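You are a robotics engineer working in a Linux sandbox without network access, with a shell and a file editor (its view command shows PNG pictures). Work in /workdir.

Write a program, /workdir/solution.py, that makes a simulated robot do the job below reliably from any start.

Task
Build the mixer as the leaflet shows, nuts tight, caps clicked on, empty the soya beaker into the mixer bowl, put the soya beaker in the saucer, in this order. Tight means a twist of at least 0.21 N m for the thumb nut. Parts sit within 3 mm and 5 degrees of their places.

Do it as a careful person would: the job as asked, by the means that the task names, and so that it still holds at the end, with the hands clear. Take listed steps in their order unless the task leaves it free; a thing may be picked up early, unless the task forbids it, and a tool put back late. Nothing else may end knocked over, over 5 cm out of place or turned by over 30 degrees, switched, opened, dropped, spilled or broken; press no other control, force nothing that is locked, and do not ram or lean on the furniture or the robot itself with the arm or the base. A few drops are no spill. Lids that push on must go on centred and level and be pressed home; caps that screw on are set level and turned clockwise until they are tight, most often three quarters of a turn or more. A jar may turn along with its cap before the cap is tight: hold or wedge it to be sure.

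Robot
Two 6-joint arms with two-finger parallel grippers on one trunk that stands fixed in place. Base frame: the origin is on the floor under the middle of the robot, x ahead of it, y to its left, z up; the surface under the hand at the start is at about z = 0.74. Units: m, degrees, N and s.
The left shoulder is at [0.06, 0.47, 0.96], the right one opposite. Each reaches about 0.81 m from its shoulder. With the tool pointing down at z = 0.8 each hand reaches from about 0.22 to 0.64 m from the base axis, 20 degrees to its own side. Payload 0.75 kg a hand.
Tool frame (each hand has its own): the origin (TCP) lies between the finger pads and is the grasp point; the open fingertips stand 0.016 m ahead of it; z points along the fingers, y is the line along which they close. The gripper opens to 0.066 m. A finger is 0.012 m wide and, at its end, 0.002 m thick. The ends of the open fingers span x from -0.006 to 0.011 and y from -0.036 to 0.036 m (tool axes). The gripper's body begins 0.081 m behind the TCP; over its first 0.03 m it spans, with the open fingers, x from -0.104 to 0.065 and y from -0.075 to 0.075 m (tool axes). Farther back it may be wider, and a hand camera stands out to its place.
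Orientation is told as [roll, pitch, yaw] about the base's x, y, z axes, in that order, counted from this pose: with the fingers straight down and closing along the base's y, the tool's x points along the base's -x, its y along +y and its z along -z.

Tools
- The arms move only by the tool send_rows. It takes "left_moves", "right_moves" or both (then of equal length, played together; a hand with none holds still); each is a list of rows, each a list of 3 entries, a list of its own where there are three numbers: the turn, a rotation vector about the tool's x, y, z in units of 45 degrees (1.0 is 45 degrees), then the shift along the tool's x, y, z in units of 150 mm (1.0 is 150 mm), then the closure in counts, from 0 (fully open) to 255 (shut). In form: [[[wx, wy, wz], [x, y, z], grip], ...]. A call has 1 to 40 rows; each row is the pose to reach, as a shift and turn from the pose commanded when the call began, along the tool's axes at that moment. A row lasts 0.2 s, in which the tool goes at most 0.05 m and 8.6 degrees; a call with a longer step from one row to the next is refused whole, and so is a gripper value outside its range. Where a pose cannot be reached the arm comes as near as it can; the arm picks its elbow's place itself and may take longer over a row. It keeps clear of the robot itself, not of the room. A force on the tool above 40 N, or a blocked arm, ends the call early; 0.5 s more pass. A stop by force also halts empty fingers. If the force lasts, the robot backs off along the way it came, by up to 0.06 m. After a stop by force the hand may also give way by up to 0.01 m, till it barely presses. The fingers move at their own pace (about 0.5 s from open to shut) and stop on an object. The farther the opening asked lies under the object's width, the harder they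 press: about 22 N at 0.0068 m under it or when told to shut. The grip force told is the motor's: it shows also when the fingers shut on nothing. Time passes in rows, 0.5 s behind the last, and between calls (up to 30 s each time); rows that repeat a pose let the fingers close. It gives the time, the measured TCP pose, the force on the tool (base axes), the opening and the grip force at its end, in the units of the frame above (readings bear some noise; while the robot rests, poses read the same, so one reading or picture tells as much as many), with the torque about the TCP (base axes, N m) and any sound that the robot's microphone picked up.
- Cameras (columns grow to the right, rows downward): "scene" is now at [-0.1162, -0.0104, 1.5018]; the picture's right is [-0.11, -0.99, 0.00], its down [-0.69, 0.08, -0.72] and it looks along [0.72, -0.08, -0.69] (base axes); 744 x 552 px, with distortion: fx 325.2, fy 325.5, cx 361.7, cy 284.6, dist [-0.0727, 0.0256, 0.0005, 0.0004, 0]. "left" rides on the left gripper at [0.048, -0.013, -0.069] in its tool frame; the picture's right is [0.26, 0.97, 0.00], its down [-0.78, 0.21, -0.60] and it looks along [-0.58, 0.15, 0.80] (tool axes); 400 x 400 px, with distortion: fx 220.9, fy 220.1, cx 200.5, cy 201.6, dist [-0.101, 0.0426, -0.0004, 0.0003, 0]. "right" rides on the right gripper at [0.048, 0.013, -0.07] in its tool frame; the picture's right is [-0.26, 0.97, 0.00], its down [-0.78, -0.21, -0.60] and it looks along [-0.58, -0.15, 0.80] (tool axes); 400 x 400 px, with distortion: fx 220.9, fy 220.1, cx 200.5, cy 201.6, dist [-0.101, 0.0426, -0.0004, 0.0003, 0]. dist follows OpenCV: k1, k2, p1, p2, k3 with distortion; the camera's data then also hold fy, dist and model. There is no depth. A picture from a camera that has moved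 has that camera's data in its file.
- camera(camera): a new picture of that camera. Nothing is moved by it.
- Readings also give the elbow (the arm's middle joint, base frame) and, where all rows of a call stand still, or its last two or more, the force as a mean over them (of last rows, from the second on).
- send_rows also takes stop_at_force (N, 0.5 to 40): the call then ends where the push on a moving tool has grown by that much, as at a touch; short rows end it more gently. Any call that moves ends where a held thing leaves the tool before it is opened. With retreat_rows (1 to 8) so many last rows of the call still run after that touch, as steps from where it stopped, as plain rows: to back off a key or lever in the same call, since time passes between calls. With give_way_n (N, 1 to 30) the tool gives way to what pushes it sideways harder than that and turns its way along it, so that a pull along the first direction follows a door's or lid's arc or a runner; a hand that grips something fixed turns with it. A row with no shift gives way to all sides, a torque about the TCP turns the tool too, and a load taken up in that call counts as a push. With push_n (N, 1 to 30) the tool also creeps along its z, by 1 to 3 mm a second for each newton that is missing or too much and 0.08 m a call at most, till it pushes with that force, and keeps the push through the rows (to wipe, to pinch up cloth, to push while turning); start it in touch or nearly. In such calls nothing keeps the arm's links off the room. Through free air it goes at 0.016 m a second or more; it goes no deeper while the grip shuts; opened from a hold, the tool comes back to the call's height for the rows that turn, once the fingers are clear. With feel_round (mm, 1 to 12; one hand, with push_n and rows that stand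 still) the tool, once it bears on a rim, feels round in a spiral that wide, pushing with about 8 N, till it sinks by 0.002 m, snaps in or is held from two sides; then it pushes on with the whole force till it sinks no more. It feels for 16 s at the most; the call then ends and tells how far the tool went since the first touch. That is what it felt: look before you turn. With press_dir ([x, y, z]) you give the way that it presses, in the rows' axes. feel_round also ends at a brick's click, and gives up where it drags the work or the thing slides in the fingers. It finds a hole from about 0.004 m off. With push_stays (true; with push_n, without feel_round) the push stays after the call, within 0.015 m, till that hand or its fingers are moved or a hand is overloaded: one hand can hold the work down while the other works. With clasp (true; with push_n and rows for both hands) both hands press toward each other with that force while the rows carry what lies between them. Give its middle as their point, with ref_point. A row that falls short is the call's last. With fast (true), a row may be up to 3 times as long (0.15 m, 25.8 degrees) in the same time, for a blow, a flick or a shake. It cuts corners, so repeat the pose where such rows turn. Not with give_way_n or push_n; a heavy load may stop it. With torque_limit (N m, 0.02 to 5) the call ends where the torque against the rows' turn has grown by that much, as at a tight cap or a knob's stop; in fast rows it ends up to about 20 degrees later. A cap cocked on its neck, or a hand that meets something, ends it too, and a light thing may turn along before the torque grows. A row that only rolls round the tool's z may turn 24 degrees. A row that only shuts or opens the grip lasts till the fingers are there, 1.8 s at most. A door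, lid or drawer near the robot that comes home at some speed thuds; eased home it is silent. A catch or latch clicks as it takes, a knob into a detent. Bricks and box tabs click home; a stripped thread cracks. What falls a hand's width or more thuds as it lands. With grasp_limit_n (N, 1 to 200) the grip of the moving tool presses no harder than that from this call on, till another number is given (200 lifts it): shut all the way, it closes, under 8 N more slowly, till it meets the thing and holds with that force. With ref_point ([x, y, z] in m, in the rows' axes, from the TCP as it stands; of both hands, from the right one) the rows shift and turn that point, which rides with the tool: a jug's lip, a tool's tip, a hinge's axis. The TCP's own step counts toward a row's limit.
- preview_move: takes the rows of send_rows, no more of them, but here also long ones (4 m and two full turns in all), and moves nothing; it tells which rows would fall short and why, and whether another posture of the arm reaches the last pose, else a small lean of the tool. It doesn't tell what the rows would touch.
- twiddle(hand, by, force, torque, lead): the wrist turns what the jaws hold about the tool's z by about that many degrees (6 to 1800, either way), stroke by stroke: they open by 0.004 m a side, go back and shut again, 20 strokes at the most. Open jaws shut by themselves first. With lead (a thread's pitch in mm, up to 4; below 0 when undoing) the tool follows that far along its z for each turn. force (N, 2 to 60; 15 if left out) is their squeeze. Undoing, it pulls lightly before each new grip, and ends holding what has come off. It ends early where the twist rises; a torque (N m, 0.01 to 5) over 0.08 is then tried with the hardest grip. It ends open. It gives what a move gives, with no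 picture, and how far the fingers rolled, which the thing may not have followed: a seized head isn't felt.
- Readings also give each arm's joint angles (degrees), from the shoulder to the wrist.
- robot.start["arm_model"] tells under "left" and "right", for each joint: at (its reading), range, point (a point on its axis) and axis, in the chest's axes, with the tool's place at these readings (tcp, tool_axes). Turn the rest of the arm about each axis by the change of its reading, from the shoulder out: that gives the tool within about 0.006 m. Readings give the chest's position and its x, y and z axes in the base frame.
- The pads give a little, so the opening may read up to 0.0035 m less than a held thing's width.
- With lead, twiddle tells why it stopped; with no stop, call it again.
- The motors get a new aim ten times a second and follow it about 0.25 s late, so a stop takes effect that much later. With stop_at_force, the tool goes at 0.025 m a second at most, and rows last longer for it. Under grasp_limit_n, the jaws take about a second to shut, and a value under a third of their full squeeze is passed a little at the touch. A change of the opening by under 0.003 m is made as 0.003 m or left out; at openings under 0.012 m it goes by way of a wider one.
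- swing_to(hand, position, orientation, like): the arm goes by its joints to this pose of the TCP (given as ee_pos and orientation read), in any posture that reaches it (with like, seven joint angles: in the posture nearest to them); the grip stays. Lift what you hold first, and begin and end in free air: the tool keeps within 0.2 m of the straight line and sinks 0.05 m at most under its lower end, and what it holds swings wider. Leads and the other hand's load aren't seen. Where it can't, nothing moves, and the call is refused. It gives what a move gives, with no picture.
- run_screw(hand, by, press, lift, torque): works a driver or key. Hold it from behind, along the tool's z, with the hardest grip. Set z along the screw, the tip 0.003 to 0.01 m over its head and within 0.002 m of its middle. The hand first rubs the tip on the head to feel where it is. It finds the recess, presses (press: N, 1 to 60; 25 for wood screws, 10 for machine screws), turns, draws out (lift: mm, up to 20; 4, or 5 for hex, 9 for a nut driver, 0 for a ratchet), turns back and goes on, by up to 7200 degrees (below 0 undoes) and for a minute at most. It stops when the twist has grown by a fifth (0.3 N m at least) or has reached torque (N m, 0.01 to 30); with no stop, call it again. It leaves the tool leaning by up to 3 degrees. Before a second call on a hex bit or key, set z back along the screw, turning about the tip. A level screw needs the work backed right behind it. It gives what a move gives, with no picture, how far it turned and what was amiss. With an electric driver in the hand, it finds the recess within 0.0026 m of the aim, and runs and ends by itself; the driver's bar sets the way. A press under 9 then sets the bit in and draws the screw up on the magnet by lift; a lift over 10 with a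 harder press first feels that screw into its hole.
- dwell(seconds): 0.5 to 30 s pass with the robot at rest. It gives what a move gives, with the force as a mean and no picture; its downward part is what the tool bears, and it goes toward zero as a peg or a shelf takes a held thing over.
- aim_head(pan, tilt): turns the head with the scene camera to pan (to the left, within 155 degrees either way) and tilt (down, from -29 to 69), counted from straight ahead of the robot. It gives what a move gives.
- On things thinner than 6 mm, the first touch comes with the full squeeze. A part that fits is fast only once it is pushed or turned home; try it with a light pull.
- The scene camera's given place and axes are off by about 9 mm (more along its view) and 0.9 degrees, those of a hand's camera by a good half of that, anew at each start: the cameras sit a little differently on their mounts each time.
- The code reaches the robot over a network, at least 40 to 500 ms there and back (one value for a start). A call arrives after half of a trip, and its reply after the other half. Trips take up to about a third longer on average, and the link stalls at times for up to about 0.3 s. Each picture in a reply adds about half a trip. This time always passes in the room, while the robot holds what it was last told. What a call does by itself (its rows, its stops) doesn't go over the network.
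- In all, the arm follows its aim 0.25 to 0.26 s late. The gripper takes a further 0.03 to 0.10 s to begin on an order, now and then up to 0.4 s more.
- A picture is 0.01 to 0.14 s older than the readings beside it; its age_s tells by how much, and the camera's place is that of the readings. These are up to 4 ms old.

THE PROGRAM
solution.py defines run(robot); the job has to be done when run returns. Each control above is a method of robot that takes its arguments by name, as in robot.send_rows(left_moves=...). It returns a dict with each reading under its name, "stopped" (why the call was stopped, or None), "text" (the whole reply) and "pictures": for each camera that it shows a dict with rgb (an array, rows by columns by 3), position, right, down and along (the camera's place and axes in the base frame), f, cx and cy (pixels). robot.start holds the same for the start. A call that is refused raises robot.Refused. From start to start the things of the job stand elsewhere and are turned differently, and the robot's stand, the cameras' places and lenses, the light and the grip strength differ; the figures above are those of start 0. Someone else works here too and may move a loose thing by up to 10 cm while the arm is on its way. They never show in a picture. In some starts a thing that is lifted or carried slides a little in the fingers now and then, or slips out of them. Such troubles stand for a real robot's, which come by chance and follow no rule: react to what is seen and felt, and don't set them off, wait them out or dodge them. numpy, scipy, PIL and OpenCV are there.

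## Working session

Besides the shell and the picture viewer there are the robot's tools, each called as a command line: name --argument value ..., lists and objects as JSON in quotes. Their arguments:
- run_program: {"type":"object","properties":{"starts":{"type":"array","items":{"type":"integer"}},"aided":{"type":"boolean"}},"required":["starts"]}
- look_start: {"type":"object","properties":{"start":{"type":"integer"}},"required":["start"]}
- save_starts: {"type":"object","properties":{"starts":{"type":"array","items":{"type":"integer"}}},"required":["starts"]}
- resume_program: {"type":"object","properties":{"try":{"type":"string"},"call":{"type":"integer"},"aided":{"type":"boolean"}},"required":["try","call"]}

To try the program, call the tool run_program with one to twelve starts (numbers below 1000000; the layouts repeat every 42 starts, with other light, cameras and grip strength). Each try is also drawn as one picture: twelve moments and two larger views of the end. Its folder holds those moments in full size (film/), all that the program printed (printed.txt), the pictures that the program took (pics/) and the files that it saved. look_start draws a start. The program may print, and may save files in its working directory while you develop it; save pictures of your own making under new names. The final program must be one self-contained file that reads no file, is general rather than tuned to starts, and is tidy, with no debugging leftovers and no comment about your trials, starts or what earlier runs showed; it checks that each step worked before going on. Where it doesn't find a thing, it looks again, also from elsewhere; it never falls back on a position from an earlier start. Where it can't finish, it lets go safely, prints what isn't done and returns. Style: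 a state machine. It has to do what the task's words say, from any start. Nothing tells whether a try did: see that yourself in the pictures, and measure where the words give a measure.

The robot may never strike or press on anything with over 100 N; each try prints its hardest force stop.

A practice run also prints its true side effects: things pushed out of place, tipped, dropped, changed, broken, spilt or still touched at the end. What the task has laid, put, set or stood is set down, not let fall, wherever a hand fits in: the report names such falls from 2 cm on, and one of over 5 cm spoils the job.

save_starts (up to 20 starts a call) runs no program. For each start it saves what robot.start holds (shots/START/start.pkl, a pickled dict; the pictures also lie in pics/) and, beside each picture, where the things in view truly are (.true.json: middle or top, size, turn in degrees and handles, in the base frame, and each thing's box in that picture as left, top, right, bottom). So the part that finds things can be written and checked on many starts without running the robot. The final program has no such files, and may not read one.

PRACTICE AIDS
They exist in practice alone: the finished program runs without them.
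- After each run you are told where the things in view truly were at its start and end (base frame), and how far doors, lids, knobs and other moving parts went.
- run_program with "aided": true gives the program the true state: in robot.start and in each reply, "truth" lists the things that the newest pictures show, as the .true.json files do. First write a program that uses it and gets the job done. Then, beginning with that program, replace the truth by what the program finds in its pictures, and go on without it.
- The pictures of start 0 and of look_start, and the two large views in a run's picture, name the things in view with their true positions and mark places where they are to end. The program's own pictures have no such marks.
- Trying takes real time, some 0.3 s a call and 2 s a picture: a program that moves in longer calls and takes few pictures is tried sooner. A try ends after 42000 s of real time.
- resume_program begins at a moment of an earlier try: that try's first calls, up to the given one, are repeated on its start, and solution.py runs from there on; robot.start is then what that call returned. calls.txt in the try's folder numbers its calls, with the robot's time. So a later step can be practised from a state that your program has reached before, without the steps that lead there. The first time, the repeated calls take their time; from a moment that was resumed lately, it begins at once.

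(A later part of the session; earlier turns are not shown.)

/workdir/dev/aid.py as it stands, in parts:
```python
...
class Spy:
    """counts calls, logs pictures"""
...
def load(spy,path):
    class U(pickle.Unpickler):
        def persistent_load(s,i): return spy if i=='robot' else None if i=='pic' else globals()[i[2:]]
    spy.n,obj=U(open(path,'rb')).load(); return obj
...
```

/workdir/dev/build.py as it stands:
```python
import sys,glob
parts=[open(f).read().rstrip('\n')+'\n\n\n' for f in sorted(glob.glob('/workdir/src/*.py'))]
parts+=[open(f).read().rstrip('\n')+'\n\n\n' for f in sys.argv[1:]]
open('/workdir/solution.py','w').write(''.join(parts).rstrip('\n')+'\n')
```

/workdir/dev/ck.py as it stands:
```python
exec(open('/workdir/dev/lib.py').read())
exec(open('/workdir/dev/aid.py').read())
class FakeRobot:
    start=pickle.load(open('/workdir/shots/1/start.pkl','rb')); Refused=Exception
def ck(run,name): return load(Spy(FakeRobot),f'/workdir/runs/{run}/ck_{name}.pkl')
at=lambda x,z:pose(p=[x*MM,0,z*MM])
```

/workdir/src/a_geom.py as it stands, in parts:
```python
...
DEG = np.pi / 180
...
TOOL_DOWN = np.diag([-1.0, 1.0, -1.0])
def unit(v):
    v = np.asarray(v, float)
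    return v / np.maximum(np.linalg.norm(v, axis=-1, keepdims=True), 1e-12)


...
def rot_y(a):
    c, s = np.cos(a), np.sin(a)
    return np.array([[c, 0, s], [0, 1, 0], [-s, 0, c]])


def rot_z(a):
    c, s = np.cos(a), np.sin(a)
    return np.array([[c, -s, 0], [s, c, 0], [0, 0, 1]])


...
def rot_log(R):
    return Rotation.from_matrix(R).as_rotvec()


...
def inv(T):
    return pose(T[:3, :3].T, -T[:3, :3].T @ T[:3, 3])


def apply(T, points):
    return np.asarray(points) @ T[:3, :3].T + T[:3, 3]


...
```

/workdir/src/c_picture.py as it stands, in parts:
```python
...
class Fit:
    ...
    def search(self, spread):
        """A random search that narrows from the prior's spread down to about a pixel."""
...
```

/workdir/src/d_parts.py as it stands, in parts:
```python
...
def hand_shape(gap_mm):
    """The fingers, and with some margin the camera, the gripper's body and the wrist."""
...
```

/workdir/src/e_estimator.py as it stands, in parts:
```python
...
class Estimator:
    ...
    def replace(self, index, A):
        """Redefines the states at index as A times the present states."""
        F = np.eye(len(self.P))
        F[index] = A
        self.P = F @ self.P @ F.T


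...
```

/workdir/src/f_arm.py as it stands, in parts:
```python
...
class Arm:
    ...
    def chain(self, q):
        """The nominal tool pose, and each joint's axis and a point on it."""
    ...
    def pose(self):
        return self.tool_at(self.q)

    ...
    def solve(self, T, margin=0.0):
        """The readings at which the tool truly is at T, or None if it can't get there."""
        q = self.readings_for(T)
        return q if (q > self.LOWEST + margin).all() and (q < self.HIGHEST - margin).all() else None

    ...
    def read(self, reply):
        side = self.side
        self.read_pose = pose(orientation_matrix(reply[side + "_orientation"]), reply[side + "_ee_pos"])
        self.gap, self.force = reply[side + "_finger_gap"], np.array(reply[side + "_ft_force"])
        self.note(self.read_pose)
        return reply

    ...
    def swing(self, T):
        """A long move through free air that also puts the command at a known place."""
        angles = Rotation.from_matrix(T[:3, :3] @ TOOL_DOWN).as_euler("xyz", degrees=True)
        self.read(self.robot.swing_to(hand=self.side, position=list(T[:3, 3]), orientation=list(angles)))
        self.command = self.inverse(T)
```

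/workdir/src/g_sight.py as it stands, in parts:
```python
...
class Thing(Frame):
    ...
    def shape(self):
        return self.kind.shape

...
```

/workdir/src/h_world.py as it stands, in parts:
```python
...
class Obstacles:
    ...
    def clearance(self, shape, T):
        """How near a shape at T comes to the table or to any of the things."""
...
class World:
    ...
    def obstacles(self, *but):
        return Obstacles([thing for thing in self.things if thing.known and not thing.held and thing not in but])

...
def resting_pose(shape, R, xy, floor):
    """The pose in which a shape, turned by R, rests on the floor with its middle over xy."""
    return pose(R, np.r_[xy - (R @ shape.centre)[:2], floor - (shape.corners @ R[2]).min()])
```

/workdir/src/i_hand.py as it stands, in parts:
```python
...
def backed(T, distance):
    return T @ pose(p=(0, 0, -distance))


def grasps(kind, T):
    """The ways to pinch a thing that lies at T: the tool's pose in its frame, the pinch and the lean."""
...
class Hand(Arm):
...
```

```bash
cd /workdir && cat src/c_picture.py; cat dev/fits.py
```

```text
# ---------------------------------------------------------------------------
# Pictures: colours, edges, and fitting a shape to them
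# ---------------------------------------------------------------------------

def soft(x, low, high):
    return np.clip((x - low) / (high - low), 0, 1)


# How much a pixel looks like a material, from its redness, yellowness and lightness
# (logarithms, counted from the colour of the table).
LOOKS = {
    "green": lambda red, yellow, light: soft(red, -0.15, -0.55),
    "black": lambda red, yellow, light: soft(light, -0.5, -1.1) * soft(np.abs(red + 0.15), 0.45, 0.25),
    "brass": lambda red, yellow, light: soft(yellow, 0.2, 0.6) * soft(red, 0.55, 0.35),
    "red": lambda red, yellow, light: soft(red, 0.4, 0.9) * soft(yellow, 0.5, 0.2),
    "orange": lambda red, yellow, light: soft(red, 0.25, 0.6) * soft(yellow, 0.2, 0.6),
    "blue": lambda red, yellow, light: soft(yellow, -0.4, -0.8),
    "wood": lambda red, yellow, light: soft(red, 0.08, 0.3),
    "white": lambda red, yellow, light: soft(yellow, -0.05, -0.2) * soft(light, -0.7, -0.3) * soft(red, -0.4, -0.25),
    "steel": lambda red, yellow, light: soft(yellow, -0.05, -0.25) * soft(light, -1.2, -0.7) * soft(red, -0.4, -0.25),
}
MATERIALS = list(LOOKS)


def blur(image, sigma):
    return cv2.GaussianBlur(image, (0, 0), sigma)


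def slopes(image):
    return (cv2.Sobel(image, cv2.CV_32F, dx, 1 - dx, scale=0.125) for dx in (1, 0))


def sample(image, pixels):
    pixels = pixels.astype(np.float32)
    return cv2.remap(image, pixels[..., 0], pixels[..., 1], cv2.INTER_LINEAR, borderMode=cv2.BORDER_REPLICATE)


class Picture:
    def __init__(self, data):
        self.rgb = blur(data["rgb"].astype(np.float32), 0.6)
        self.height, self.width = self.rgb.shape[:2]
        self.focal = np.array([data["f"], data.get("fy", data["f"])])
        self.middle = np.array([data["cx"], data["cy"]])
        self.dist = np.array(data.get("dist", np.zeros(5)), float)
        axes = np.column_stack([data["right"], data["down"], data["along"]])
        self.given_pose = pose(Rotation.from_matrix(axes).as_matrix(), data["position"])
        self.covered = np.zeros((self.height, self.width), np.uint8)
        self.cache = {}

    def balance(self, table_colour):
        """Tells colours relative to the table's, which cancels the light and the colour cast."""
        self.level = self.rgb / table_colour.astype(np.float32)
        r, g, b = cv2.split(np.log(self.level + 0.04))
        self.tones = r - g, g - b, (r + g + b) / 3

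    def project(self, points):
        xy = points[..., :2] / np.maximum(points[..., 2:], 1e-3)
        r2 = np.minimum((xy * xy).sum(-1, keepdims=True), 3.0)
        k1, k2, p1, p2, k3 = self.dist
        gain = 1 + r2 * (k1 + r2 * (k2 + r2 * k3)) + 2 * np.clip(xy, -2, 2) @ [[p2], [p1]]
        return (xy * gain + r2 * [p2, p1]) * self.focal + self.middle

    def rays(self, pixels):
        K = np.array([[self.focal[0], 0, self.middle[0]], [0, self.focal[1], self.middle[1]], [0, 0, 1]])
        xy = cv2.undistortPoints(np.asarray(pixels, float).reshape(-1, 1, 2), K, self.dist)[:, 0]
        return np.column_stack([xy, np.ones(len(xy))])

    def shows(self, pixels, border=3):
        u, v = pixels[..., 0], pixels[..., 1]
        inside = (u > border) & (u < self.width - border) & (v > border) & (v < self.height - border)
        return inside & (self.covered[np.where(inside, v, 0).astype(int), np.where(inside, u, 0).astype(int)] == 0)

    def looks(self, material):
        if material not in self.cache:
            self.cache[material] = LOOKS[MATERIALS[material]](*self.tones).astype(np.float32)
        return self.cache[material]

    def edge_field(self, material, scale):
        """Per pixel: the material's step (two channels) and the edges' doubled direction (two)."""
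        if "grain" not in self.cache:
            gx, gy = slopes(self.level)
            xx, xy, yy = ((a * b).mean(2) for a, b in ((gx, gx), (gx, gy), (gy, gy)))
            total = xx + yy + (0.012 + 0.03 * self.level.mean(2)) ** 2
            self.cache["grain"] = np.dstack([xx - yy, 2 * xy]) * ((self.covered == 0) / total)[..., None]
        if (material, scale) not in self.cache:
            step = np.dstack(list(slopes(self.looks(material)))) * (self.covered == 0)[..., None]
            field = np.dstack([-step * 2.5 * np.hypot(scale, 1.0), self.cache["grain"] * np.hypot(scale / 1.6, 1.0)])
            self.cache[material, scale] = blur(field.astype(np.float32), scale)
        return self.cache[material, scale]


class Contour:
    """The visible edges of a shape at pose T in the camera's frame, as they fall in a picture."""

    def __init__(self, picture, shape, T, blockers=(), most=220):
        eye = inv(T)[:3, 3]
        rows = shape.outline(eye)
        points = apply(T, rows[:, :3])
        pixels = picture.project(points)
        run = picture.project(points + rows[:, 3:6] @ T[:3, :3].T * 1e-4) - pixels
        length = np.linalg.norm(run, axis=1) * rows[:, 9] / 1e-4
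        length *= (points[:, 2] > 0.02) & picture.shows(pixels)
        spacing = max(1.3, length.sum() / (1.6 * most))
        pick = np.flatnonzero(np.diff(np.r_[0.5, 0.5 + np.cumsum(length) / spacing].astype(int)))
        if len(pick):
            beside = rows[pick, :3] + rows[pick, 6:9] * 0.6 * MM
            hidden = shape.hides(eye, beside + unit(eye - beside) * MM, 0.0)
            for other, at, margin in blockers:
                back = inv(at)
                lifted = points[pick] - unit(points[pick]) * (3 * margin + MM)
                hidden |= other.hides(back[:3, 3], apply(back, lifted), margin)
            pick = pick[~hidden]
        rows, self.points, self.pixels = rows[pick], points[pick], pixels[pick]
        self.count = len(pick)
        self.weight = np.maximum(length[pick], spacing)
        self.material, self.crease, self.edge = rows[:, 10].astype(int), rows[:, 11] > 0, rows[:, 12]
        pull = np.stack([picture.project(self.points + d * 1e-5) - self.pixels for d in np.eye(3)], 2) / 1e-5
        self.normal = unit(run[pick][:, ::-1] * [1, -1])
        outward = np.einsum("nij,nj->ni", pull, rows[:, 6:9] @ T[:3, :3].T)
        self.normal *= np.sign((self.normal * outward).sum(1, keepdims=True))
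        self.motion = np.concatenate([pull, cross((self.points - T[:3, 3])[:, None], pull)], 2)
        self.jacobian = np.einsum("ni,nij->nj", self.normal, self.motion)


class Fit:
    """A shape's pose in a picture, with the information on it and how well the edges bear it out."""
    REACH = np.arange(-7, 7.1, 0.5)
    SCALES = (1.0, 2.0, 4.0, 8.0)
    FEWEST = 10

    def __init__(self, picture, shape, prior, spread, blockers=()):
        self.picture, self.shape, self.blockers = picture, shape, blockers
        self.prior, self.stiffness = prior, np.linalg.inv(spread + 1e-12 * np.eye(6))
        self.pose, self.support, self.likeness, self.length, self.surprise = prior, 0.0, 0.0, 0.0, 0.0
        self.rng = np.random.default_rng(0)
        start = self.search(spread)
        if start is not None:
            self.refine(start)

    def contour(self, T, most=220):
        contour = Contour(self.picture, self.shape, T, self.blockers, most)
        return contour if contour.count >= self.FEWEST else None

    def search(self, spread):
        """A random search that narrows from the prior's spread down to about a pixel."""
        T, contour = self.prior, self.contour(self.prior, 90)
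        if contour is None:
            return None
        moves = np.einsum("nia,nib->ab", contour.motion, contour.motion) / contour.count
        width = np.sqrt(np.trace(moves @ spread))
        size = np.sqrt(contour.pixels.var(0).sum())
        cloud, turn = spread * 1.7, 0
        while width > 1.0:
            scale = max(s for s in self.SCALES if s <= max(1.0, min(width / 2.5, size / 2.5)))
            count = int(np.clip(25 * (width / scale) ** 2, 350, 4000))
            tries = self.rng.standard_normal((count, 6)) @ np.linalg.cholesky(cloud + 1e-14 * np.eye(6)).T
            tries[0] = 0
            off = tries + pose_gap(T, self.prior)
            cost = 0.5 * ((off @ self.stiffness) * off).sum(1)
            T = nudged(T, tries[np.argmax(30 * self.scores(contour, tries, scale) - cost)])
            width, turn = min(width * 0.6, 3 * scale), turn + 1
            cloud = np.linalg.inv(self.stiffness + 3 * moves / width ** 2)
            if turn % 2:
                contour, anchor = self.contour(T, 90), T
                if contour is None:
                    return None
            else:
                contour.pixels = contour.pixels + contour.motion @ pose_gap(T, anchor)
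        return T

    def scores(self, contour, tries, scale):
        pixels = contour.pixels + (tries @ contour.motion.reshape(-1, 6).T).reshape(len(tries), -1, 2)
        nx, ny = contour.normal.T
        share = np.where(contour.crease, 0.0, 0.65)
        taste = np.column_stack([share * nx, share * ny, 0.5 * (nx * nx - ny * ny), nx * ny])
        answer = np.zeros(pixels.shape[:2])
        for material in np.unique(contour.material):
            these = contour.material == material
            field = sample(self.picture.edge_field(material, scale), pixels[:, these])
            answer[:, these] = np.einsum("tnc,nc->tn", field, taste[these])
        answer = np.where(self.picture.shows(pixels, 1), np.clip(answer, -0.2, 1.0), 0.15)
        return answer @ contour.weight / contour.weight.sum()

    def profiles(self, contour):
        """Along each normal: the strength of an edge, and the material's look inside and outside it."""
        pixels = contour.pixels[:, None] + contour.normal[:, None] * self.REACH[:, None]
        colour = sample(self.picture.level, pixels)
        change = np.sqrt(((colour[:, 4:-2] - colour[:, 2:-4]) ** 2).mean(2))
        strength = change / (0.012 + 0.03 * colour[:, 3:-3].mean(2))
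        look = np.zeros(pixels.shape[:2])
        for material in np.unique(contour.material):
            these = contour.material == material
            look[these] = sample(self.picture.looks(material), pixels[these])
        inner, outer = look[:, :-6], look[:, 6:]
        gate = np.where(contour.crease[:, None], 0.5, 0.25 + 0.75 * np.clip(inner - outer, 0, 1))
        shape = change * np.sqrt(gate)
        peak = (shape[:, 1:-1] >= shape[:, :-2]) & (shape[:, 1:-1] > shape[:, 2:])
        bend = np.minimum(shape[:, 2:] + shape[:, :-2] - 2 * shape[:, 1:-1], -1e-9)
        place = self.REACH[4:-4] + np.clip(0.25 * (shape[:, :-2] - shape[:, 2:]) / bend, -0.25, 0.25)
        trust = (soft(strength, 0.5, 2.0) * (0.6 + 0.4 * soft(strength, 2.0, 10.0)))[:, 1:-1] * peak
        return place, trust, gate[:, 1:-1], inner[:, 1:-1]

    def refine(self, T):
        for windows in ((2.0, 1.4, 1.0), (1.0, 0.7, 0.7)):
            contour = self.contour(T)
            if contour is None:
                return
            place, trust, gate, inner = self.profiles(contour)
            J, rows = contour.jacobian, np.arange(contour.count)
            apart = np.linalg.norm(contour.pixels[:, None] - contour.pixels, axis=2)
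            model_error = 0.12 * MM * self.picture.focal[0] / contour.points[:, 2].mean()
            shared = (0.2 ** 2 * (1 + contour.normal @ contour.normal.T) + (0.25 ** 2 + model_error ** 2) *
                      (contour.edge[:, None] == contour.edge) * np.exp(-apart / 25))
            step, off = np.zeros(6), pose_gap(T, self.prior)
            for window in windows:
                miss = place - (J @ step)[:, None]
                vote = trust * gate / (1 + (miss / (1.5 * window)) ** 2) ** 2
                best = vote.argmax(1)
                found, weight = place[rows, best], vote[rows, best]
                solved = np.linalg.solve(shared + np.diag((0.5 * window) ** 2 / (weight + 1e-6)), J)
                self.information, pull = J.T @ solved, solved.T @ found
                step = np.linalg.solve(self.information + self.stiffness, pull - self.stiffness @ off)
            T = nudged(T, step)
        self.pose, self.pull = T, pull - self.information @ step
        miss = np.abs(place - (J @ step)[:, None])
        share = contour.weight / contour.weight.sum()
        self.support = share @ (soft(trust, 0.1, 0.5) * soft(miss, 1.6, 0.8)).max(1)
        self.likeness = share @ inner[rows, miss.argmin(1)]
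        self.length = contour.weight.sum()
        self.surprise = float(np.sqrt((off + step) @ self.stiffness @ (off + step)))
        self.seen, self.found, self.votes = contour, found, weight
exec(open('/workdir/dev/lib.py').read())
def load_fits(run):
    run='/workdir/runs/'+run; F,P=pickle.load(open(run+'/fits.pkl','rb'))
    for f in glob.glob(run+'/pics/*.png'):
        rgb=cv2.imread(f)[:,:,::-1]; k=int(rgb.astype(np.int64).sum())
        if k in P: P[k]['file']=f
    for f in F: f['p']=P[f['key']]
    return F,P
def getpic(p):
    if 'pic' not in p:
        d=json.load(open(p['file'][:-4]+'.json')); d['rgb']=cv2.imread(p['file'])[:,:,::-1]
        pic=Picture(d); pic.balance(p['tc']); pic.covered=np.unpackbits(p['cv'])[:pic.height*pic.width].reshape(pic.height,pic.width); p['pic']=pic
    return p['pic']
def refit(f,shape=None): return Fit(getpic(f['p']),shape or KINDS[f['name']].shape,f['prior'],f['spread'],[(KINDS[n].shape,T,m) for n,T,m in f['bl']])
def draw(f,fit=None,z=1.5,crop=False):
    pic=getpic(f['p']); fit=fit or refit(f); bl=fit.blockers
    c0=Contour(pic,fit.shape,f['prior'],bl); c=Contour(pic,fit.shape,fit.pose,bl)
    if crop and c.count:
        lo,hi=c.pixels.min(0),c.pixels.max(0); m=(lo+hi)/2; r=(hi-lo).max()/2+12; size=crop; z=size/(2*r); o=m-r
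    else: size=int(400*z); o=np.zeros(2)
    im=cv2.warpAffine(canvas(pic,1),np.array([[z,0,-z*o[0]],[0,z,-z*o[1]]]),(size,size),flags=cv2.INTER_CUBIC)
    for px,col in((c0.pixels,(255,255,0)),(c.pixels,(255,0,255))):
        for u,v in np.round((px-o)*z).astype(int):
            if 0<=u<size and 0<=v<size: im[v:v+1+(col[1]==0),u:u+1+(col[1]==0)]=col
    cv2.putText(im,f"{os.path.basename(f['p']['file'])[:5]} {f['name']} {fit.support:.2f} l{fit.likeness:.2f} s{fit.surprise:.1f}",(3,14),0,.45,(0,255,255),1)
    return im
def line(f): return f"{os.path.basename(f['p'].get('file','?'))[:5]} {f['name']:9s} sup {f['sup']:.2f} lik {f['lik']:.2f} len {f['len']:.0f} sur {f['sur']:.1f}"
```

View /workdir/start0/pics/000_scene.png

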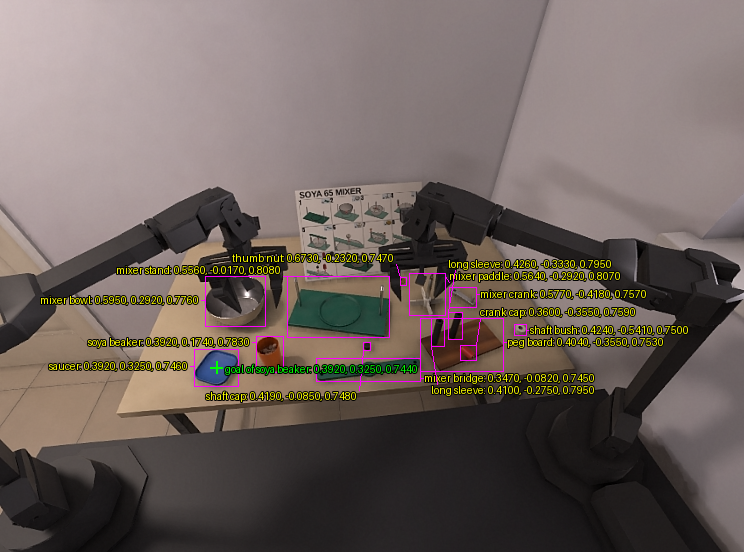

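```bash
cd /workdir && cat runs/029_start1/printed.txt | cut -c1-220 | tail -75; ls runs/029_start1 | head -40
```

```text
## checkpoint init call 29 t 42
bowl plan left 0.09 q1 [-65.  47.  66.  14.  54.  32.] lean 15
 gap 0.0026 in hand p [ 0.88 65.25 82.67] axis [  0.01  14.95 -55.32] sd [
 over rel [ 1.22 -0.69 10.  ] lean [0.23 0.07] yaw 134.4 in hand p [-2.19 59.87 84.72] axis [ -0.66  16.64 -54.83] sd [
   peck off [0. 0.] at [-0.28  2.28] sank 4.6 F [-5.6 11.  -3. ]
 bottom True rel [-2.69  0.3   0.79] lean [1.39 0.22] yaw 134.1 [ 0.5 -1.6 -2. ]
 look False rel [-2.23 -0.15  1.58] lean [ 1.07 -0.81] yaw 134.2 in hand p [-2.94 60.55 83.85] axis [ -0.39  15.56 -55.14] sd [
 look False rel [-1.29 -0.32  1.66] lean [-0.06 -0.03] yaw 134.2
   TRUE mixer bowl [0. 1.] z [14. 86.] tilt 0 yaw 131
## checkpoint bowl call 56 t 87
paddle plan right 0.13 q1 [  54.   48.   55.  -17.   73. -105.] lean 15
 gap 0.0112 in hand p [-22.58  -0.03  95.09] axis [ 14.93   0.06 -55.32] s
 over rel [ 1.99 -0.96 13.93] lean [-0.27  0.53] yaw 89.8 in hand p [-23.04   0.07  97.62] axis [ 14.84  -0.04 -55.34] s
   peck off [0. 0.] at [-1.45  1.41] sank -0.7 F [-6.2 -9.9 -1.9]
   peck off [0. 0.] at [0.77 0.92] sank 0.0 F [-0.1  1.9  2.1]
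   peck off [1.2 0. ] at [ 0.83 -2.84] sank 1.6 F [ 2.4  2.8 -0.7]
   peck off [-1.2  0. ] at [-1.6  -0.51] sank -0.1 F [ 6.5 10.3  5.9]
   peck off [0.6  1.04] at [0.46 2.13] sank -0.2 F [5.5 7.6 3.8]
   peck off [-0.6  -1.04] at [-0.56 -0.46] sank -0.8 F [1.3 3.  0.8]
   peck off [-0.6   1.04] at [-0.42  1.28] sank -0.1 F [-4.7 -6.6 -0.7]
   peck off [ 0.6  -1.04] at [ 0.62 -3.08] sank 2.0 F [-3.7 -4.8 -2.4]
   peck off [0. 0.] at [ 0.42 -0.83] sank 0.1 F [-3.3 -4.2 -2.7]
   peck off [1.99 1.15] at [4.61 0.66] sank 0.4 F [-5.4 -8.9 -1.9]
   peck off [-2.22  0.6 ] at [-3.22  0.62] sank 0.1 F [6.9 9.7 2.3]
   peck off [ 1.15 -1.99] at [ 0.09 -3.66] sank 3.6 F [ 0.  -0.5 -2.3]
 bottom True rel [ 0.57 -2.29  1.06] lean [0.36 0.73] yaw 89.8 [-3.  -3.3 -2.4]
 look True rel [ 2.24 -1.03  0.12] lean [0.31 0.79] yaw 89.9 in hand p [-23.35   0.22  97.49] axis [ 14.92  -0.15 -55.32] s
 look True rel [ 2.5  -0.77  0.1 ] lean [0.2  0.06] yaw 89.7
   TRUE mixer paddle [-1.  2.] z [ 18. 151.] tilt 0 yaw -136
## checkpoint paddle call 146 t 244
sleeve0 plan right 1.38 q1 [  65.   58.   50.  -48.   49. -104.] lean 45
SETBACK the right arm was stopped: right hand out of reach, approached as far as the arm can
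sleeve0 plan right 1.38 q1 [  65.   58.   50.  -48.   50. -104.] lean 45
SETBACK the right arm was stopped: right hand out of reach, approached as far as the arm can
sleeve0 plan right 1.38 q1 [  65.   58.   50.  -48.   50. -104.] lean 45
SETBACK the right arm was stopped: right hand out of reach, approached as far as the arm can
## checkpoint sleeve0 call 189 t 333
sleeve1 plan right 0.0 q1 [ 39.  36.  81.  -3.  64. -34.] lean 0
 gap 0.0182 in hand p [ 2.46  0.43 79.43] axis [  0.63  -0.29 -57.3 ] sd [
 over rel [ -2.15   2.97 128.09] lean [ 0.02 -0.41] yaw 0.2 in hand p [ 2.86  0.44 79.34] axis [  0.43  -0.22 -57.3 ] sd [
   peck off [0. 0.] at [0.55 0.04] sank -1.6 F [2.6 1.4 4.3]
   peck off [0. 0.] at [0.52 0.58] sank -1.4 F [-2.7 -2.6  4.3]
   peck off [1.2 0. ] at [1.56 0.35] sank -1.5 F [-8.5 -6.4 -1.7]
   peck off [-1.2  0. ] at [0.86 1.81] sank -1.5 F [ 0.5 -1.1  4.5]
   peck off [0.6  1.04] at [0.38 0.3 ] sank -1.8 F [-10.8  -9.8  -4.2]
   peck off [-0.6  -1.04] at [0.54 0.77] sank -1.4 F [-11.   -9.1  -1.9]
   peck off [-0.6   1.04] at [-0.81  0.77] sank -1.0 F [-4.6 -4.9  1.7]
   peck off [ 0.6  -1.04] at [ 0.7  -0.92] sank -1.0 F [1.6 0.7 4.1]
   peck off [0. 0.] at [-0.04  0.26] sank -1.1 F [2.2 2.4 4.5]
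   peck off [1.99 1.15] at [1.58 1.49] sank -1.4 F [-1.5 -1.5  2.2]
   peck off [-2.22  0.6 ] at [-2.05  0.46] sank -1.2 F [-2.9 -1.2  3.3]
   peck off [ 1.15 -1.99] at [ 2.94 -2.49] sank -1.0 F [3.1 3.  5.5]
   peck off [0.6  2.22] at [2.61 3.14] sank -0.9 F [1.1 1.4 6.4]
   peck off [-1.99 -1.15] at [-1.05 -1.31] sank 5.7 F [-3.8 -2.6 -1.9]
 bottom True rel [ 3.02 -2.08  1.5 ] lean [-0.84  0.46] yaw -0.1 [-3.8 -2.1 -2.2]
 look True rel [ 1.49 -0.64  0.48] lean [-0.66  0.15] yaw -0.3 in hand p [ 3.36  0.42 78.73] axis [ -0.33  -0.26 -57.3 ] sd [
 look True rel [ 1.39 -0.24  0.95] lean [ 0.03 -0.15] yaw -0.3
   TRUE long sleeve [ 196. -122.] z [  8. 103.] tilt 0 yaw -4
   TRUE long sleeve [126.   0.] z [ 14. 109.] tilt 0 yaw 7
## checkpoint sleeve1 call 289 t 506
  File "solution.py", line 1686, in seat_try
    try: return seat_once(spy,W,hands,th,seat,*a,**k)
                ~~~~~~~~~^^^^^^^^^^^^^^^^^^^^^^^^^^^^
  File "solution.py", line 1672, in seat_once
    h=plan.hand; print(tag,'plan',h.side,round(plan.cost,2),'q1',np.round(h.solve(plan.target@plan.grasp)/DEG),'lean',round(angle_between(plan.grasp[:3,2],-UP)/DEG))
      ^^^^^^^^^
AttributeError: 'NoneType' object has no attribute 'hand'

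bowl_0.png
bowl_1.png
bowl_2.png
bowl_3.png
calls.txt
ck_bowl.pkl
ck_init.pkl
ck_paddle.pkl
ck_sleeve0.pkl
ck_sleeve1.pkl
film
film.png
fits.pkl
paddle_0.png
paddle_1.png
paddle_2.png
paddle_3.png
pics
printed.txt
servo.pkl
sleeve1_0.png
sleeve1_1.png
sleeve1_2.png
sleeve1_3.png
solution.py
```

```bash
cd /workdir && cat > t29.py <<'E'
exec(open('/workdir/dev/ck.py').read())
W,L,R=ck('029_start1','sleeve1')
b=W['bridge']; print(b.pose, b.known)
around=W.obstacles(b)
for g,p,l in grasps(b.kind,b.pose):
    T=b.pose@g
    if l in(0,24) and R.solve(T) is not None: print(np.round(p.closing,2),l,np.round(R.solve(T)/DEG),'tipz',(apply(T,hand_shape(62).corners)[:,2].min()-.74)*1e3,R.clearance(around,T,.062,False)*1e3,[ (R.solve(backed(T,d)) is not None, round(R.clearance(around,backed(T,d),.062,False)*1e3,1), round(R.clearance(W.obstacles(),backed(T,d),.062,False)*1e3,1)) for d in (.02,.04,.06)])
for t in W.things: print(t.name,t.known,t.middle)
E
python t29.py; grep -n "reach" runs/029_start1/calls.txt | head -5; sed -n 150,160p runs/029_start1/calls.txt | cut -c1-300
```

```text
[[ 0.    1.    0.    0.26]
 [-1.    0.    0.   -0.05]
 [ 0.   -0.    1.    0.74]
 [ 0.    0.    0.    1.  ]] True
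[0. 1. 0.] 0 [ 65.  41.  89.  -3.  51. 156.] tipz 0.6350733787104934 0.6350733787104934 [(True, np.float64(17.0), np.float64(12.0)), (True, np.float64(17.0), np.float64(17.0)), (True, np.float64(26.5), np.float64(26.5))]
[0. 1. 0.] 24 [ 59.  34. 110.  35.  21. 116.] tipz -0.08173036155378899 -0.08173036155378899 [(True, np.float64(17.4), np.float64(10.3)), (True, np.float64(17.7), np.float64(17.7)), (True, np.float64(17.7), np.float64(17.7))]
[-0. -1.  0.] 0 [ 65.  41.  88.  -3.  51. -24.] tipz 0.6350733787104934 0.6350733787104934 [(True, np.float64(17.0), np.float64(12.0)), (True, np.float64(17.0), np.float64(17.0)), (True, np.float64(26.0), np.float64(26.0))]
[-0. -1.  0.] 24 [ 69.  57.  59. -12.  87. -18.] tipz -0.08173036155378899 -0.08173036155378899 [(True, np.float64(17.0), np.float64(10.3)), (True, np.float64(17.0), np.float64(17.0)), (True, np.float64(23.0), np.float64(23.0))]
[-0.26  0.97  0.  ] 0 [ 65.  41.  89.  -3.  51. 141.] tipz 0.6354751685194726 0.6354751685194726 [(True, np.float64(15.2), np.float64(12.0)), (True, np.float64(16.1), np.float64(16.1)), (True, np.float64(29.6), np.float64(29.6))]
[-0.26  0.97  0.  ] 24 [ 57.  35. 106.  37.  29.  99.] tipz -0.08132858285825328 -0.08132858285825328 [(True, np.float64(9.8), np.float64(9.8)), (True, np.float64(11.9), np.float64(11.9)), (True, np.float64(17.7), np.float64(17.7))]
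[-0.26 -0.97  0.  ] 0 [65. 41. 88. -3. 51. -9.] tipz 0.6374964479469725 0.6374964479469725 [(True, np.float64(14.9), np.float64(12.0)), (True, np.float64(16.9), np.float64(16.9)), (True, 30.0, 30.0)]
[-0.26 -0.97  0.  ] 24 [67. 59. 56. -7. 89. -6.] tipz -0.0793073576951242 -0.0793073576951242 [(True, np.float64(8.0), np.float64(8.0)), (True, np.float64(11.3), np.float64(11.3)), (True, np.float64(15.9), np.float64(15.9))]
[ 0.26 -0.97  0.  ] 0 [ 65.  41.  88.  -3.  51. -39.] tipz 0.6354751685194726 0.6354751685194726 [(True, np.float64(13.6), np.float64(12.0)), (True, np.float64(14.6), np.float64(14.6)), (True, np.float64(25.6), np.float64(25.6))]
[ 0.26 -0.97  0.  ] 24 [ 71.  55.  64. -16.  82. -28.] tipz -0.08132858285814226 -0.08132858285814226 [(True, np.float64(9.6), np.float64(9.6)), (True, np.float64(9.6), np.float64(9.6)), (True, np.float64(9.6), np.float64(9.6))]
[-0.47  0.88  0.  ] 0 [ 65.  41.  89.  -3.  51. 128.] tipz 0.6380921973214715 0.6380921973214715 [(True, np.float64(14.2), np.float64(12.0)), (True, np.float64(17.5), np.float64(17.5)), (True, 30.0, 30.0)]
[-0.47  0.88  0.  ] 24 [ 55.  37. 101.  35.  37.  89.] tipz -0.07871162379158303 -8.007771626510326 [(True, np.float64(-5.3), np.float64(-5.3)), (True, np.float64(4.5), np.float64(4.5)), (True, np.float64(15.1), np.float64(15.1))]
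[-0.47 -0.88  0.  ] 0 [65. 41. 88. -3. 51.  4.] tipz 0.641758629096767 0.641758629096767 [(True, np.float64(15.9), np.float64(12.0)), (True, np.float64(18.0), np.float64(18.0)), (True, 30.0, 30.0)]
[-0.47 -0.88  0.  ] 24 [65. 59. 56. -2. 90.  4.] tipz -0.07504528199064886 -12.870036833313323 [(True, np.float64(-8.1), np.float64(-8.1)), (True, np.float64(3.1), np.float64(3.1)), (True, np.float64(16.1), np.float64(16.1))]
[ 0.47 -0.88  0.  ] 0 [ 65.  41.  88.  -3.  51. -52.] tipz 0.6380921973214715 0.6380921973214715 [(True, np.float64(11.1), np.float64(11.1)), (True, np.float64(16.1), np.float64(16.1)), (True, np.float64(25.8), np.float64(25.8))]
[ 0.47 -0.88  0.  ] 24 [ 73.  53.  69. -20.  77. -37.] tipz -0.07871162379158303 -0.07871162379158303 [(True, np.float64(18.2), np.float64(9.9)), (True, 30.0, np.float64(23.2)), (True, 30.0, 30.0)]
stand True [ 0.44 -0.05  0.81]
board True [ 0.28 -0.31  0.74]
leaflet False [0.01 0.   0.13]
saucer True [0.3  0.34 0.75]
bowl True [ 0.44 -0.04  0.79]
beaker True [0.32 0.16 0.78]
bridge True [ 0.26 -0.05  0.74]
sleeve True [ 0.32 -0.24  0.8 ]
paddle True [ 0.44 -0.04  0.82]
crank True [ 0.29 -0.56  0.76]
bush True [ 0.44 -0.45  0.75]
nut True [ 0.32 -0.39  0.76]
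crank cap True [ 0.42 -0.39  0.75]
shaft cap True [ 0.33 -0.1   0.75]
sleeve True [ 0.44 -0.17  0.8 ]
nut True [ 0.53 -0.51  0.75]
150 253.4 s send_rows
151 255.4 s send_rows
152 255.4 s camera
153 257.3 s send_rows
154 259.1 s send_rows
155 260.1 s send_rows
156 261.1 s send_rows
157 261.9 s send_rows
158 264.0 s send_rows
159 272.6 s send_rows
160 273.4 s send_rows
```

```bash
cd /workdir && cat > t29.py <<'E'
exec(open('/workdir/dev/ck.py').read())
np.set_printoptions(precision=4)
for c in('init','bowl','paddle','sleeve1'):
    W,L,R=ck('029_start1',c)
    print(c,[(t.name,round(t.pose[2,3]*1e3-740,1)) for t in W.things if t.known], R.errors[12:]*1e3, L.errors[12:]*1e3)
import glob
f=glob.glob('shots/1/**/*scene*.true.json',recursive=True)[0]
for t in json.load(open(f)): print({k:v for k,v in t.items() if k in('name','foot_top_z','size','centre')})
E
python t29.py
```

```text
init [('stand', np.float64(-1.8)), ('board', np.float64(-0.5)), ('saucer', np.float64(-0.0)), ('bowl', np.float64(-0.6)), ('beaker', np.float64(0.0)), ('bridge', np.float64(-0.1)), ('sleeve', np.float64(8.0)), ('paddle', np.float64(0.1)), ('crank', np.float64(0.0)), ('bush', np.float64(-0.0)), ('nut', np.float64(8.0)), ('crank cap', np.float64(10.5)), ('shaft cap', np.float64(-0.0)), ('sleeve', np.float64(8.0)), ('nut', np.float64(0.0))] [-2.4407 -6.8209  0.1733] [9.538  0.1741 0.3602]
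bowl [('stand', np.float64(-1.7)), ('board', np.float64(-0.5)), ('saucer', np.float64(-0.0)), ('bowl', np.float64(13.9)), ('beaker', np.float64(0.0)), ('bridge', np.float64(-0.1)), ('sleeve', np.float64(8.0)), ('paddle', np.float64(0.2)), ('crank', np.float64(0.0)), ('bush', np.float64(-0.0)), ('nut', np.float64(8.0)), ('crank cap', np.float64(10.5)), ('shaft cap', np.float64(-0.0)), ('sleeve', np.float64(8.0)), ('nut', np.float64(0.0))] [-2.7463 -6.7948  0.2492] [10.741   4.013   0.1811]
paddle [('stand', np.float64(-1.4)), ('board', np.float64(-0.5)), ('saucer', np.float64(-0.0)), ('bowl', np.float64(10.9)), ('beaker', np.float64(0.0)), ('bridge', np.float64(-0.6)), ('sleeve', np.float64(8.0)), ('paddle', np.float64(19.0)), ('crank', np.float64(0.0)), ('bush', np.float64(-0.0)), ('nut', np.float64(8.0)), ('crank cap', np.float64(10.5)), ('shaft cap', np.float64(-0.0)), ('sleeve', np.float64(8.0)), ('nut', np.float64(0.0))] [-6.3754 -2.9516 -0.3197] [10.6575  4.0197  0.2244]
sleeve1 [('stand', np.float64(-1.2)), ('board', np.float64(-0.6)), ('saucer', np.float64(-0.0)), ('bowl', np.float64(10.8)), ('beaker', np.float64(0.0)), ('bridge', np.float64(-1.3)), ('sleeve', np.float64(8.1)), ('paddle', np.float64(17.6)), ('crank', np.float64(0.0)), ('bush', np.float64(-0.0)), ('nut', np.float64(8.0)), ('crank cap', np.float64(10.5)), ('shaft cap', np.float64(-0.1)), ('sleeve', np.float64(13.7)), ('nut', np.float64(0.0))] [-4.3361 -3.6587  0.4258] [10.6434  4.0558  0.2928]Traceback (most recent call last):
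  File "/workdir/t29.py", line 8, in <module>
    for t in json.load(open(f)): print({k:v for k,v in t.items() if k in('name','foot_top_z','size','centre')})
                                                       ^^^^^^^
AttributeError: 'str' object has no attribute 'items'
```

```bash
cd /workdir && python - <<'E'
import re
s=open('src/h_world.py').read()
s=s.replace("floor - (shape.corners @ R[2]).min()])","floor - min(0, (shape.corners @ R[2]).min())])")
open('src/h_world.py','w').write(s)
E
cat > t29.py <<'E'
exec(open('/workdir/dev/ck.py').read())
np.set_printoptions(precision=1)
S=pickle.load(open('runs/029_start1/servo.pkl','rb'))
W,L,R=ck('029_start1','sleeve1')
for i,e in enumerate(S):
    if e['stopped']:
        for k in (i-1,i):
            e=S[k]; T,ax,pt=R.chain(e['path'][-1])
            print(k,e['t'],e['q0']/DEG,e['path'][-1]/DEG,e['q1']/DEG,len(e['path']),'tcp',T[:3,3]*1e3,'wrist',pt[3]*1e3,'z',T[:3,2]*10,'x',T[:3,0]*10)
E
python t29.py
```

```text
97 259.1 [ 68.4  21.3 121.2 -54.   62.8 -40.7] [ 68.4  21.1 121.2 -54.5  62.8 -40.7] [ 68.3  21.3 121.2 -54.6  62.8 -40.4] 1 tcp [ 312.8 -224.5  845.4] wrist [ 187.9 -147.3  980.9] z [ 6.3 -3.9 -6.8] x [ 5.6 -3.9  7.3]
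98 260.1 [ 68.3  21.3 121.2 -54.6  62.8 -40.4] [ 66.3  22.9 122.1 -57.1  59.8 -39. ] [ 68.4  21.4 121.2 -54.9  62.8 -40. ] 2 tcp [ 323.3 -231.3  831.6] wrist [ 198.4 -155.4  967.7] z [ 6.3 -3.8 -6.8] x [ 5.6 -3.9  7.3]
98 260.1 [ 68.3  21.3 121.2 -54.6  62.8 -40.4] [ 66.3  22.9 122.1 -57.1  59.8 -39. ] [ 68.4  21.4 121.2 -54.9  62.8 -40. ] 2 tcp [ 323.3 -231.3  831.6] wrist [ 198.4 -155.4  967.7] z [ 6.3 -3.8 -6.8] x [ 5.6 -3.9  7.3]
99 261.1 [ 68.4  21.4 121.2 -54.9  62.8 -40. ] [ 66.2  23.3 121.2 -55.9  60.8 -40. ] [ 67.9  21.6 121.2 -55.2  62.8 -40.1] 1 tcp [ 323.2 -231.6  831.5] wrist [ 200.3 -152.2  967.6] z [ 6.2 -4.  -6.8] x [ 5.6 -3.8  7.3]
105 289.9 [ 68.2  21.  120.9 -54.4  62.2 -40.4] [ 68.2  21.2 120.9 -53.9  62.7 -41.2] [ 68.2  21.1 121.2 -53.9  62.3 -41.5] 1 tcp [ 312.9 -224.4  844.6] wrist [ 189.5 -146.7  981.2] z [ 6.2 -3.9 -6.8] x [ 5.6 -3.9  7.3]
106 290.8 [ 68.2  21.1 121.2 -53.9  62.3 -41.5] [ 66.3  22.9 122.1 -57.1  59.8 -39. ] [ 67.6  21.6 121.1 -54.7  61.7 -41. ] 2 tcp [ 323.3 -231.1  831.6] wrist [ 198.2 -155.3  967.7] z [ 6.3 -3.8 -6.8] x [ 5.6 -3.9  7.3]
106 290.8 [ 68.2  21.1 121.2 -53.9  62.3 -41.5] [ 66.3  22.9 122.1 -57.1  59.8 -39. ] [ 67.6  21.6 121.1 -54.7  61.7 -41. ] 2 tcp [ 323.3 -231.1  831.6] wrist [ 198.2 -155.3  967.7] z [ 6.3 -3.8 -6.8] x [ 5.6 -3.9  7.3]
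107 291.8 [ 67.6  21.6 121.1 -54.7  61.7 -41. ] [ 66.3  22.8 122.1 -57.   59.8 -39.1] [ 67.6  21.6 121.2 -54.8  61.6 -40.9] 1 tcp [ 322.9 -231.3  831.5] wrist [ 198.  -155.5  967.8] z [ 6.2 -3.8 -6.8] x [ 5.6 -3.9  7.3]
113 319.7 [ 68.2  21.1 121.4 -55.1  61.7 -40. ] [ 68.4  21.1 121.4 -54.8  62.2 -40.3] [ 68.3  21.1 121.5 -54.7  61.9 -40.4] 1 tcp [ 312.8 -224.2  844.4] wrist [ 187.5 -148.4  980.3] z [ 6.3 -3.8 -6.8] x [ 5.6 -3.9  7.3]
114 320.6 [ 68.3  21.1 121.5 -54.7  61.9 -40.4] [ 66.3  22.9 122.1 -57.1  59.8 -39. ] [ 67.8  21.1 121.8 -55.3  61.6 -40. ] 2 tcp [ 323.4 -231.   831.6] wrist [ 198.3 -155.2  967.6] z [ 6.3 -3.8 -6.8] x [ 5.6 -3.9  7.3]
114 320.6 [ 68.3  21.1 121.5 -54.7  61.9 -40.4] [ 66.3  22.9 122.1 -57.1  59.8 -39. ] [ 67.8  21.1 121.8 -55.3  61.6 -40. ] 2 tcp [ 323.4 -231.   831.6] wrist [ 198.3 -155.2  967.6] z [ 6.3 -3.8 -6.8] x [ 5.6 -3.9  7.3]
115 321.6 [ 67.8  21.1 121.8 -55.3  61.6 -40. ] [ 66.3  23.  121.8 -56.8  60.1 -39.3] [ 67.4  21.2 122.  -55.6  61.2 -40. ] 1 tcp [ 323.2 -231.2  831.4] wrist [ 198.8 -154.3  967.5] z [ 6.2 -3.8 -6.8] x [ 5.6 -3.9  7.3]
```

```bash
cd /workdir && cat > dev/y.py <<'E'
@guarded
def run(robot):
    spy=Spy(robot); W=World(); R=Hand(spy,W,'right'); R.swing(R.home)
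    def probe(tag,T0,d,n=36):
        back=inv(R.chain(R.command)[0])
        Ts=[pose(T0[:3,:3],T0[:3,3]+np.array(d)*k) for k in range(n)]
        rows=[[list(rot_log(D[:3,:3])/(45*DEG)),list(D[:3,3]/.15),0] for D in (back@T for T in Ts)]
        try: r=robot.preview_move(right_moves=rows)
        except robot.Refused as e: print(tag,'refused',e); return
        print(tag,r['text'][:420].replace('\n',' | '))
    for z in (.76,.80,.86,.92):
        for yaw in (0,90,150):
            probe(f'z{z} yaw{yaw}',pose(rot_z(yaw*DEG)@TOOL_DOWN,[.36,-.15,z]),[-.006,0,0])
E
python dev/build.py dev/aid.py dev/y.py
```

```text
(no output)
```

run_program --starts '[1]' --aided true

```text
start 1: the program ran to its end; ended at 3 s after 13 calls; force stops 0; side effects: none; picture: runs/030_start1/film.png
truly, at the start (base frame, m): mixer stand middle [0.44, -0.045, 0.808], turned -90.0 degrees; mixer bowl middle [0.573, 0.257, 0.776], turned 89.0 degrees; mixer paddle middle [0.53, -0.303, 0.807], turned 82.0 degrees; mixer bridge middle [0.264, -0.048, 0.745], turned -90.0 degrees; long sleeve middle [0.319, -0.241, 0.795], turned -94.0 degrees; long sleeve middle [0.314, -0.301, 0.795], turned -94.0 degrees; shaft bush middle [0.443, -0.451, 0.75], turned 144.0 degrees; mixer crank middle [0.286, -0.558, 0.757], turned 137.0 degrees; thumb nut middle [0.316, -0.392, 0.755], turned -27.0 degrees; thumb nut middle [0.531, -0.506, 0.747], turned 65.0 degrees; shaft cap middle [0.329, -0.099, 0.748], turned 1.0 degrees; crank cap middle [0.416, -0.391, 0.751], turned 17.0 degrees; soya beaker middle [0.316, 0.16, 0.783], turned 166.0 degrees; saucer top [0.297, 0.333, 0.744], turned 33.0 degrees; saucer middle [0.297, 0.333, 0.746], turned 33.0 degrees; peg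 board middle [0.285, -0.314, 0.753], turned -94.0 degrees
truly, at the end (base frame, m): mixer stand middle [0.44, -0.045, 0.808], turned -90.0 degrees; mixer bowl middle [0.573, 0.257, 0.776], turned 89.0 degrees; mixer paddle middle [0.53, -0.303, 0.807], turned 82.0 degrees; mixer bridge middle [0.264, -0.048, 0.745], turned -90.0 degrees; long sleeve middle [0.319, -0.241, 0.795], turned -94.0 degrees; long sleeve middle [0.314, -0.301, 0.795], turned -94.0 degrees; shaft bush middle [0.443, -0.451, 0.75], turned 144.0 degrees; mixer crank middle [0.286, -0.558, 0.757], turned 137.0 degrees; thumb nut middle [0.316, -0.392, 0.755], turned -27.0 degrees; thumb nut middle [0.531, -0.506, 0.747], turned 65.0 degrees; shaft cap middle [0.329, -0.099, 0.748], turned 1.0 degrees; crank cap middle [0.416, -0.391, 0.751], turned 17.0 degrees; soya beaker middle [0.316, 0.16, 0.783], turned 166.0 degrees; saucer top [0.297, 0.333, 0.744], turned 33.0 degrees; peg board middle [0.285, -0.314, 0.753], turned -94.0 degrees; saucer middle [0.297, 0.333, 0.746], turned 33.0 degrees
z0.76 yaw0 right hand would fall short: row 23, 24, 25, 26, 27, 28, 29, 30, 31, 32, 33, 34, 35, 36 (row 23: the arm would meet the robot's body; short by 0.009 m and 0.0 degrees; no clear posture reaches the last pose from here)
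z0.76 yaw90 right hand would fall short: row 20, 21, 22, 23, 24, 25, 26, 27, 28, 29, 30, 31, 32, 33, 34, 35, 36 (row 20: the arm would meet the robot's body; short by 0.007 m and 0.0 degrees; no clear posture reaches the last pose from here)
z0.76 yaw150 right hand would fall short: row 23, 24, 25, 26, 27, 28, 29, 30, 31, 32, 33, 34, 35, 36 (row 23: the arm would meet the robot's body; short by 0.003 m and 0.0 degrees; no clear posture reaches the last pose from here)
z0.8 yaw0 right hand would fall short: row 29, 30, 31, 32, 33, 34, 35, 36 (row 29: the arm would meet the robot's body; short by 0.004 m and 0.0 degrees; no clear posture reaches the last pose from here)
z0.8 yaw90 right hand would fall short: row 23, 24, 25, 26, 27, 28, 29, 30, 31, 32, 33, 34, 35, 36 (row 23: the arm would meet the robot's body; short by 0.007 m and 0.0 degrees; no clear posture reaches the last pose from here)
z0.8 yaw150 right hand would fall short: row 25, 26, 27, 28, 29, 30, 31, 32, 33, 34, 35, 36 (row 25: the arm would meet the robot's body; short by 0.008 m and 0.0 degrees; no clear posture reaches the last pose from here)
z0.86 yaw0 every row is in reach
z0.86 yaw90 every row is in reach
z0.86 yaw150 every row is in reach
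z0.92 yaw0 every row is in reach
z0.92 yaw90 every row is in reach
z0.92 yaw150 every row is in reach
```

```bash
cd /workdir && cat > dev/y.py <<'E'
import re
@guarded
def run(robot):
    spy=Spy(robot); W=World(); R=Hand(spy,W,'right'); R.swing(R.home); out=[]
    rng=np.random.default_rng(0)
    def probe(T0,d,n=40):
        back=inv(R.chain(R.command)[0])
        Ts=[pose(T0[:3,:3],T0[:3,3]+np.array(d)*k) for k in range(n)]
        rows=[[list(rot_log(D[:3,:3])/(45*DEG)),list(D[:3,3]/.15),0] for D in (back@T for T in Ts)]
        try: r=robot.preview_move(right_moves=rows)
        except robot.Refused as e: print('refused',e); return
        m=re.search(r'\(row (\d+): (.*?); short by ([\d.]+)',r['text'])
        if m and 'body' in m[2] and int(m[1])>1:
            T=Ts[int(m[1])-1].copy(); T[:3,3]-=unit(d)*float(m[3]); out.append(T)
    while len(out)<70 and spy.n<260:
        Rm=rot_z(rng.uniform(-np.pi,np.pi))@rot_y(rng.choice([0,15,30,45])*DEG)@TOOL_DOWN
        if rng.random()<.7: T0=pose(Rm,[.40,rng.uniform(-.45,0),rng.uniform(.76,.86)]); d=[-.007,0,0]
        else: T0=pose(Rm,[rng.uniform(.12,.25),rng.uniform(-.25,0),.97]); d=[0,0,-.006]
        if R.solve(T0) is None: continue
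        probe(T0,d)
    pickle.dump(out,open('lim.pkl','wb')); print(len(out),spy.n)
E
python dev/build.py dev/aid.py dev/y.py
```

```text
(no output)
```

run_program --starts '[1]' --aided true

```text
start 1: the program ran to its end; ended at 8 s after 87 calls; force stops 0; side effects: none; picture: runs/031_start1/film.png
truly, at the start (base frame, m): mixer stand middle [0.44, -0.045, 0.808], turned -90.0 degrees; mixer bowl middle [0.573, 0.257, 0.776], turned 89.0 degrees; mixer paddle middle [0.53, -0.303, 0.807], turned 82.0 degrees; mixer bridge middle [0.264, -0.048, 0.745], turned -90.0 degrees; long sleeve middle [0.319, -0.241, 0.795], turned -94.0 degrees; long sleeve middle [0.314, -0.301, 0.795], turned -94.0 degrees; shaft bush middle [0.443, -0.451, 0.75], turned 144.0 degrees; mixer crank middle [0.286, -0.558, 0.757], turned 137.0 degrees; thumb nut middle [0.316, -0.392, 0.755], turned -27.0 degrees; thumb nut middle [0.531, -0.506, 0.747], turned 65.0 degrees; shaft cap middle [0.329, -0.099, 0.748], turned 1.0 degrees; crank cap middle [0.416, -0.391, 0.751], turned 17.0 degrees; soya beaker middle [0.316, 0.16, 0.783], turned 166.0 degrees; saucer top [0.297, 0.333, 0.744], turned 33.0 degrees; saucer middle [0.297, 0.333, 0.746], turned 33.0 degrees; peg board middle [0.285, -0.314, 0.753], turned -94.0 degrees
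truly, at the end (base frame, m): mixer stand middle [0.44, -0.045, 0.808], turned -90.0 degrees; mixer bowl middle [0.573, 0.257, 0.776], turned 89.0 degrees; mixer paddle middle [0.53, -0.303, 0.807], turned 82.0 degrees; mixer bridge middle [0.264, -0.048, 0.745], turned -90.0 degrees; long sleeve middle [0.319, -0.241, 0.795], turned -94.0 degrees; long sleeve middle [0.314, -0.301, 0.795], turned -94.0 degrees; shaft bush middle [0.443, -0.451, 0.75], turned 144.0 degrees; mixer crank middle [0.286, -0.558, 0.757], turned 137.0 degrees; thumb nut middle [0.316, -0.392, 0.755], turned -27.0 degrees; thumb nut middle [0.531, -0.506, 0.747], turned 65.0 degrees; shaft cap middle [0.329, -0.099, 0.748], turned 1.0 degrees; crank cap middle [0.416, -0.391, 0.751], turned 17.0 degrees; soya beaker middle [0.316, 0.16, 0.783], turned 166.0 degrees; saucer top [0.297, 0.333, 0.744], turned 33.0 degrees; peg board middle [0.285, -0.314, 0.753], turned -94.0 degrees; saucer middle [0.297, 0.333, 0.746], turned 33.0 degrees
70 1
```

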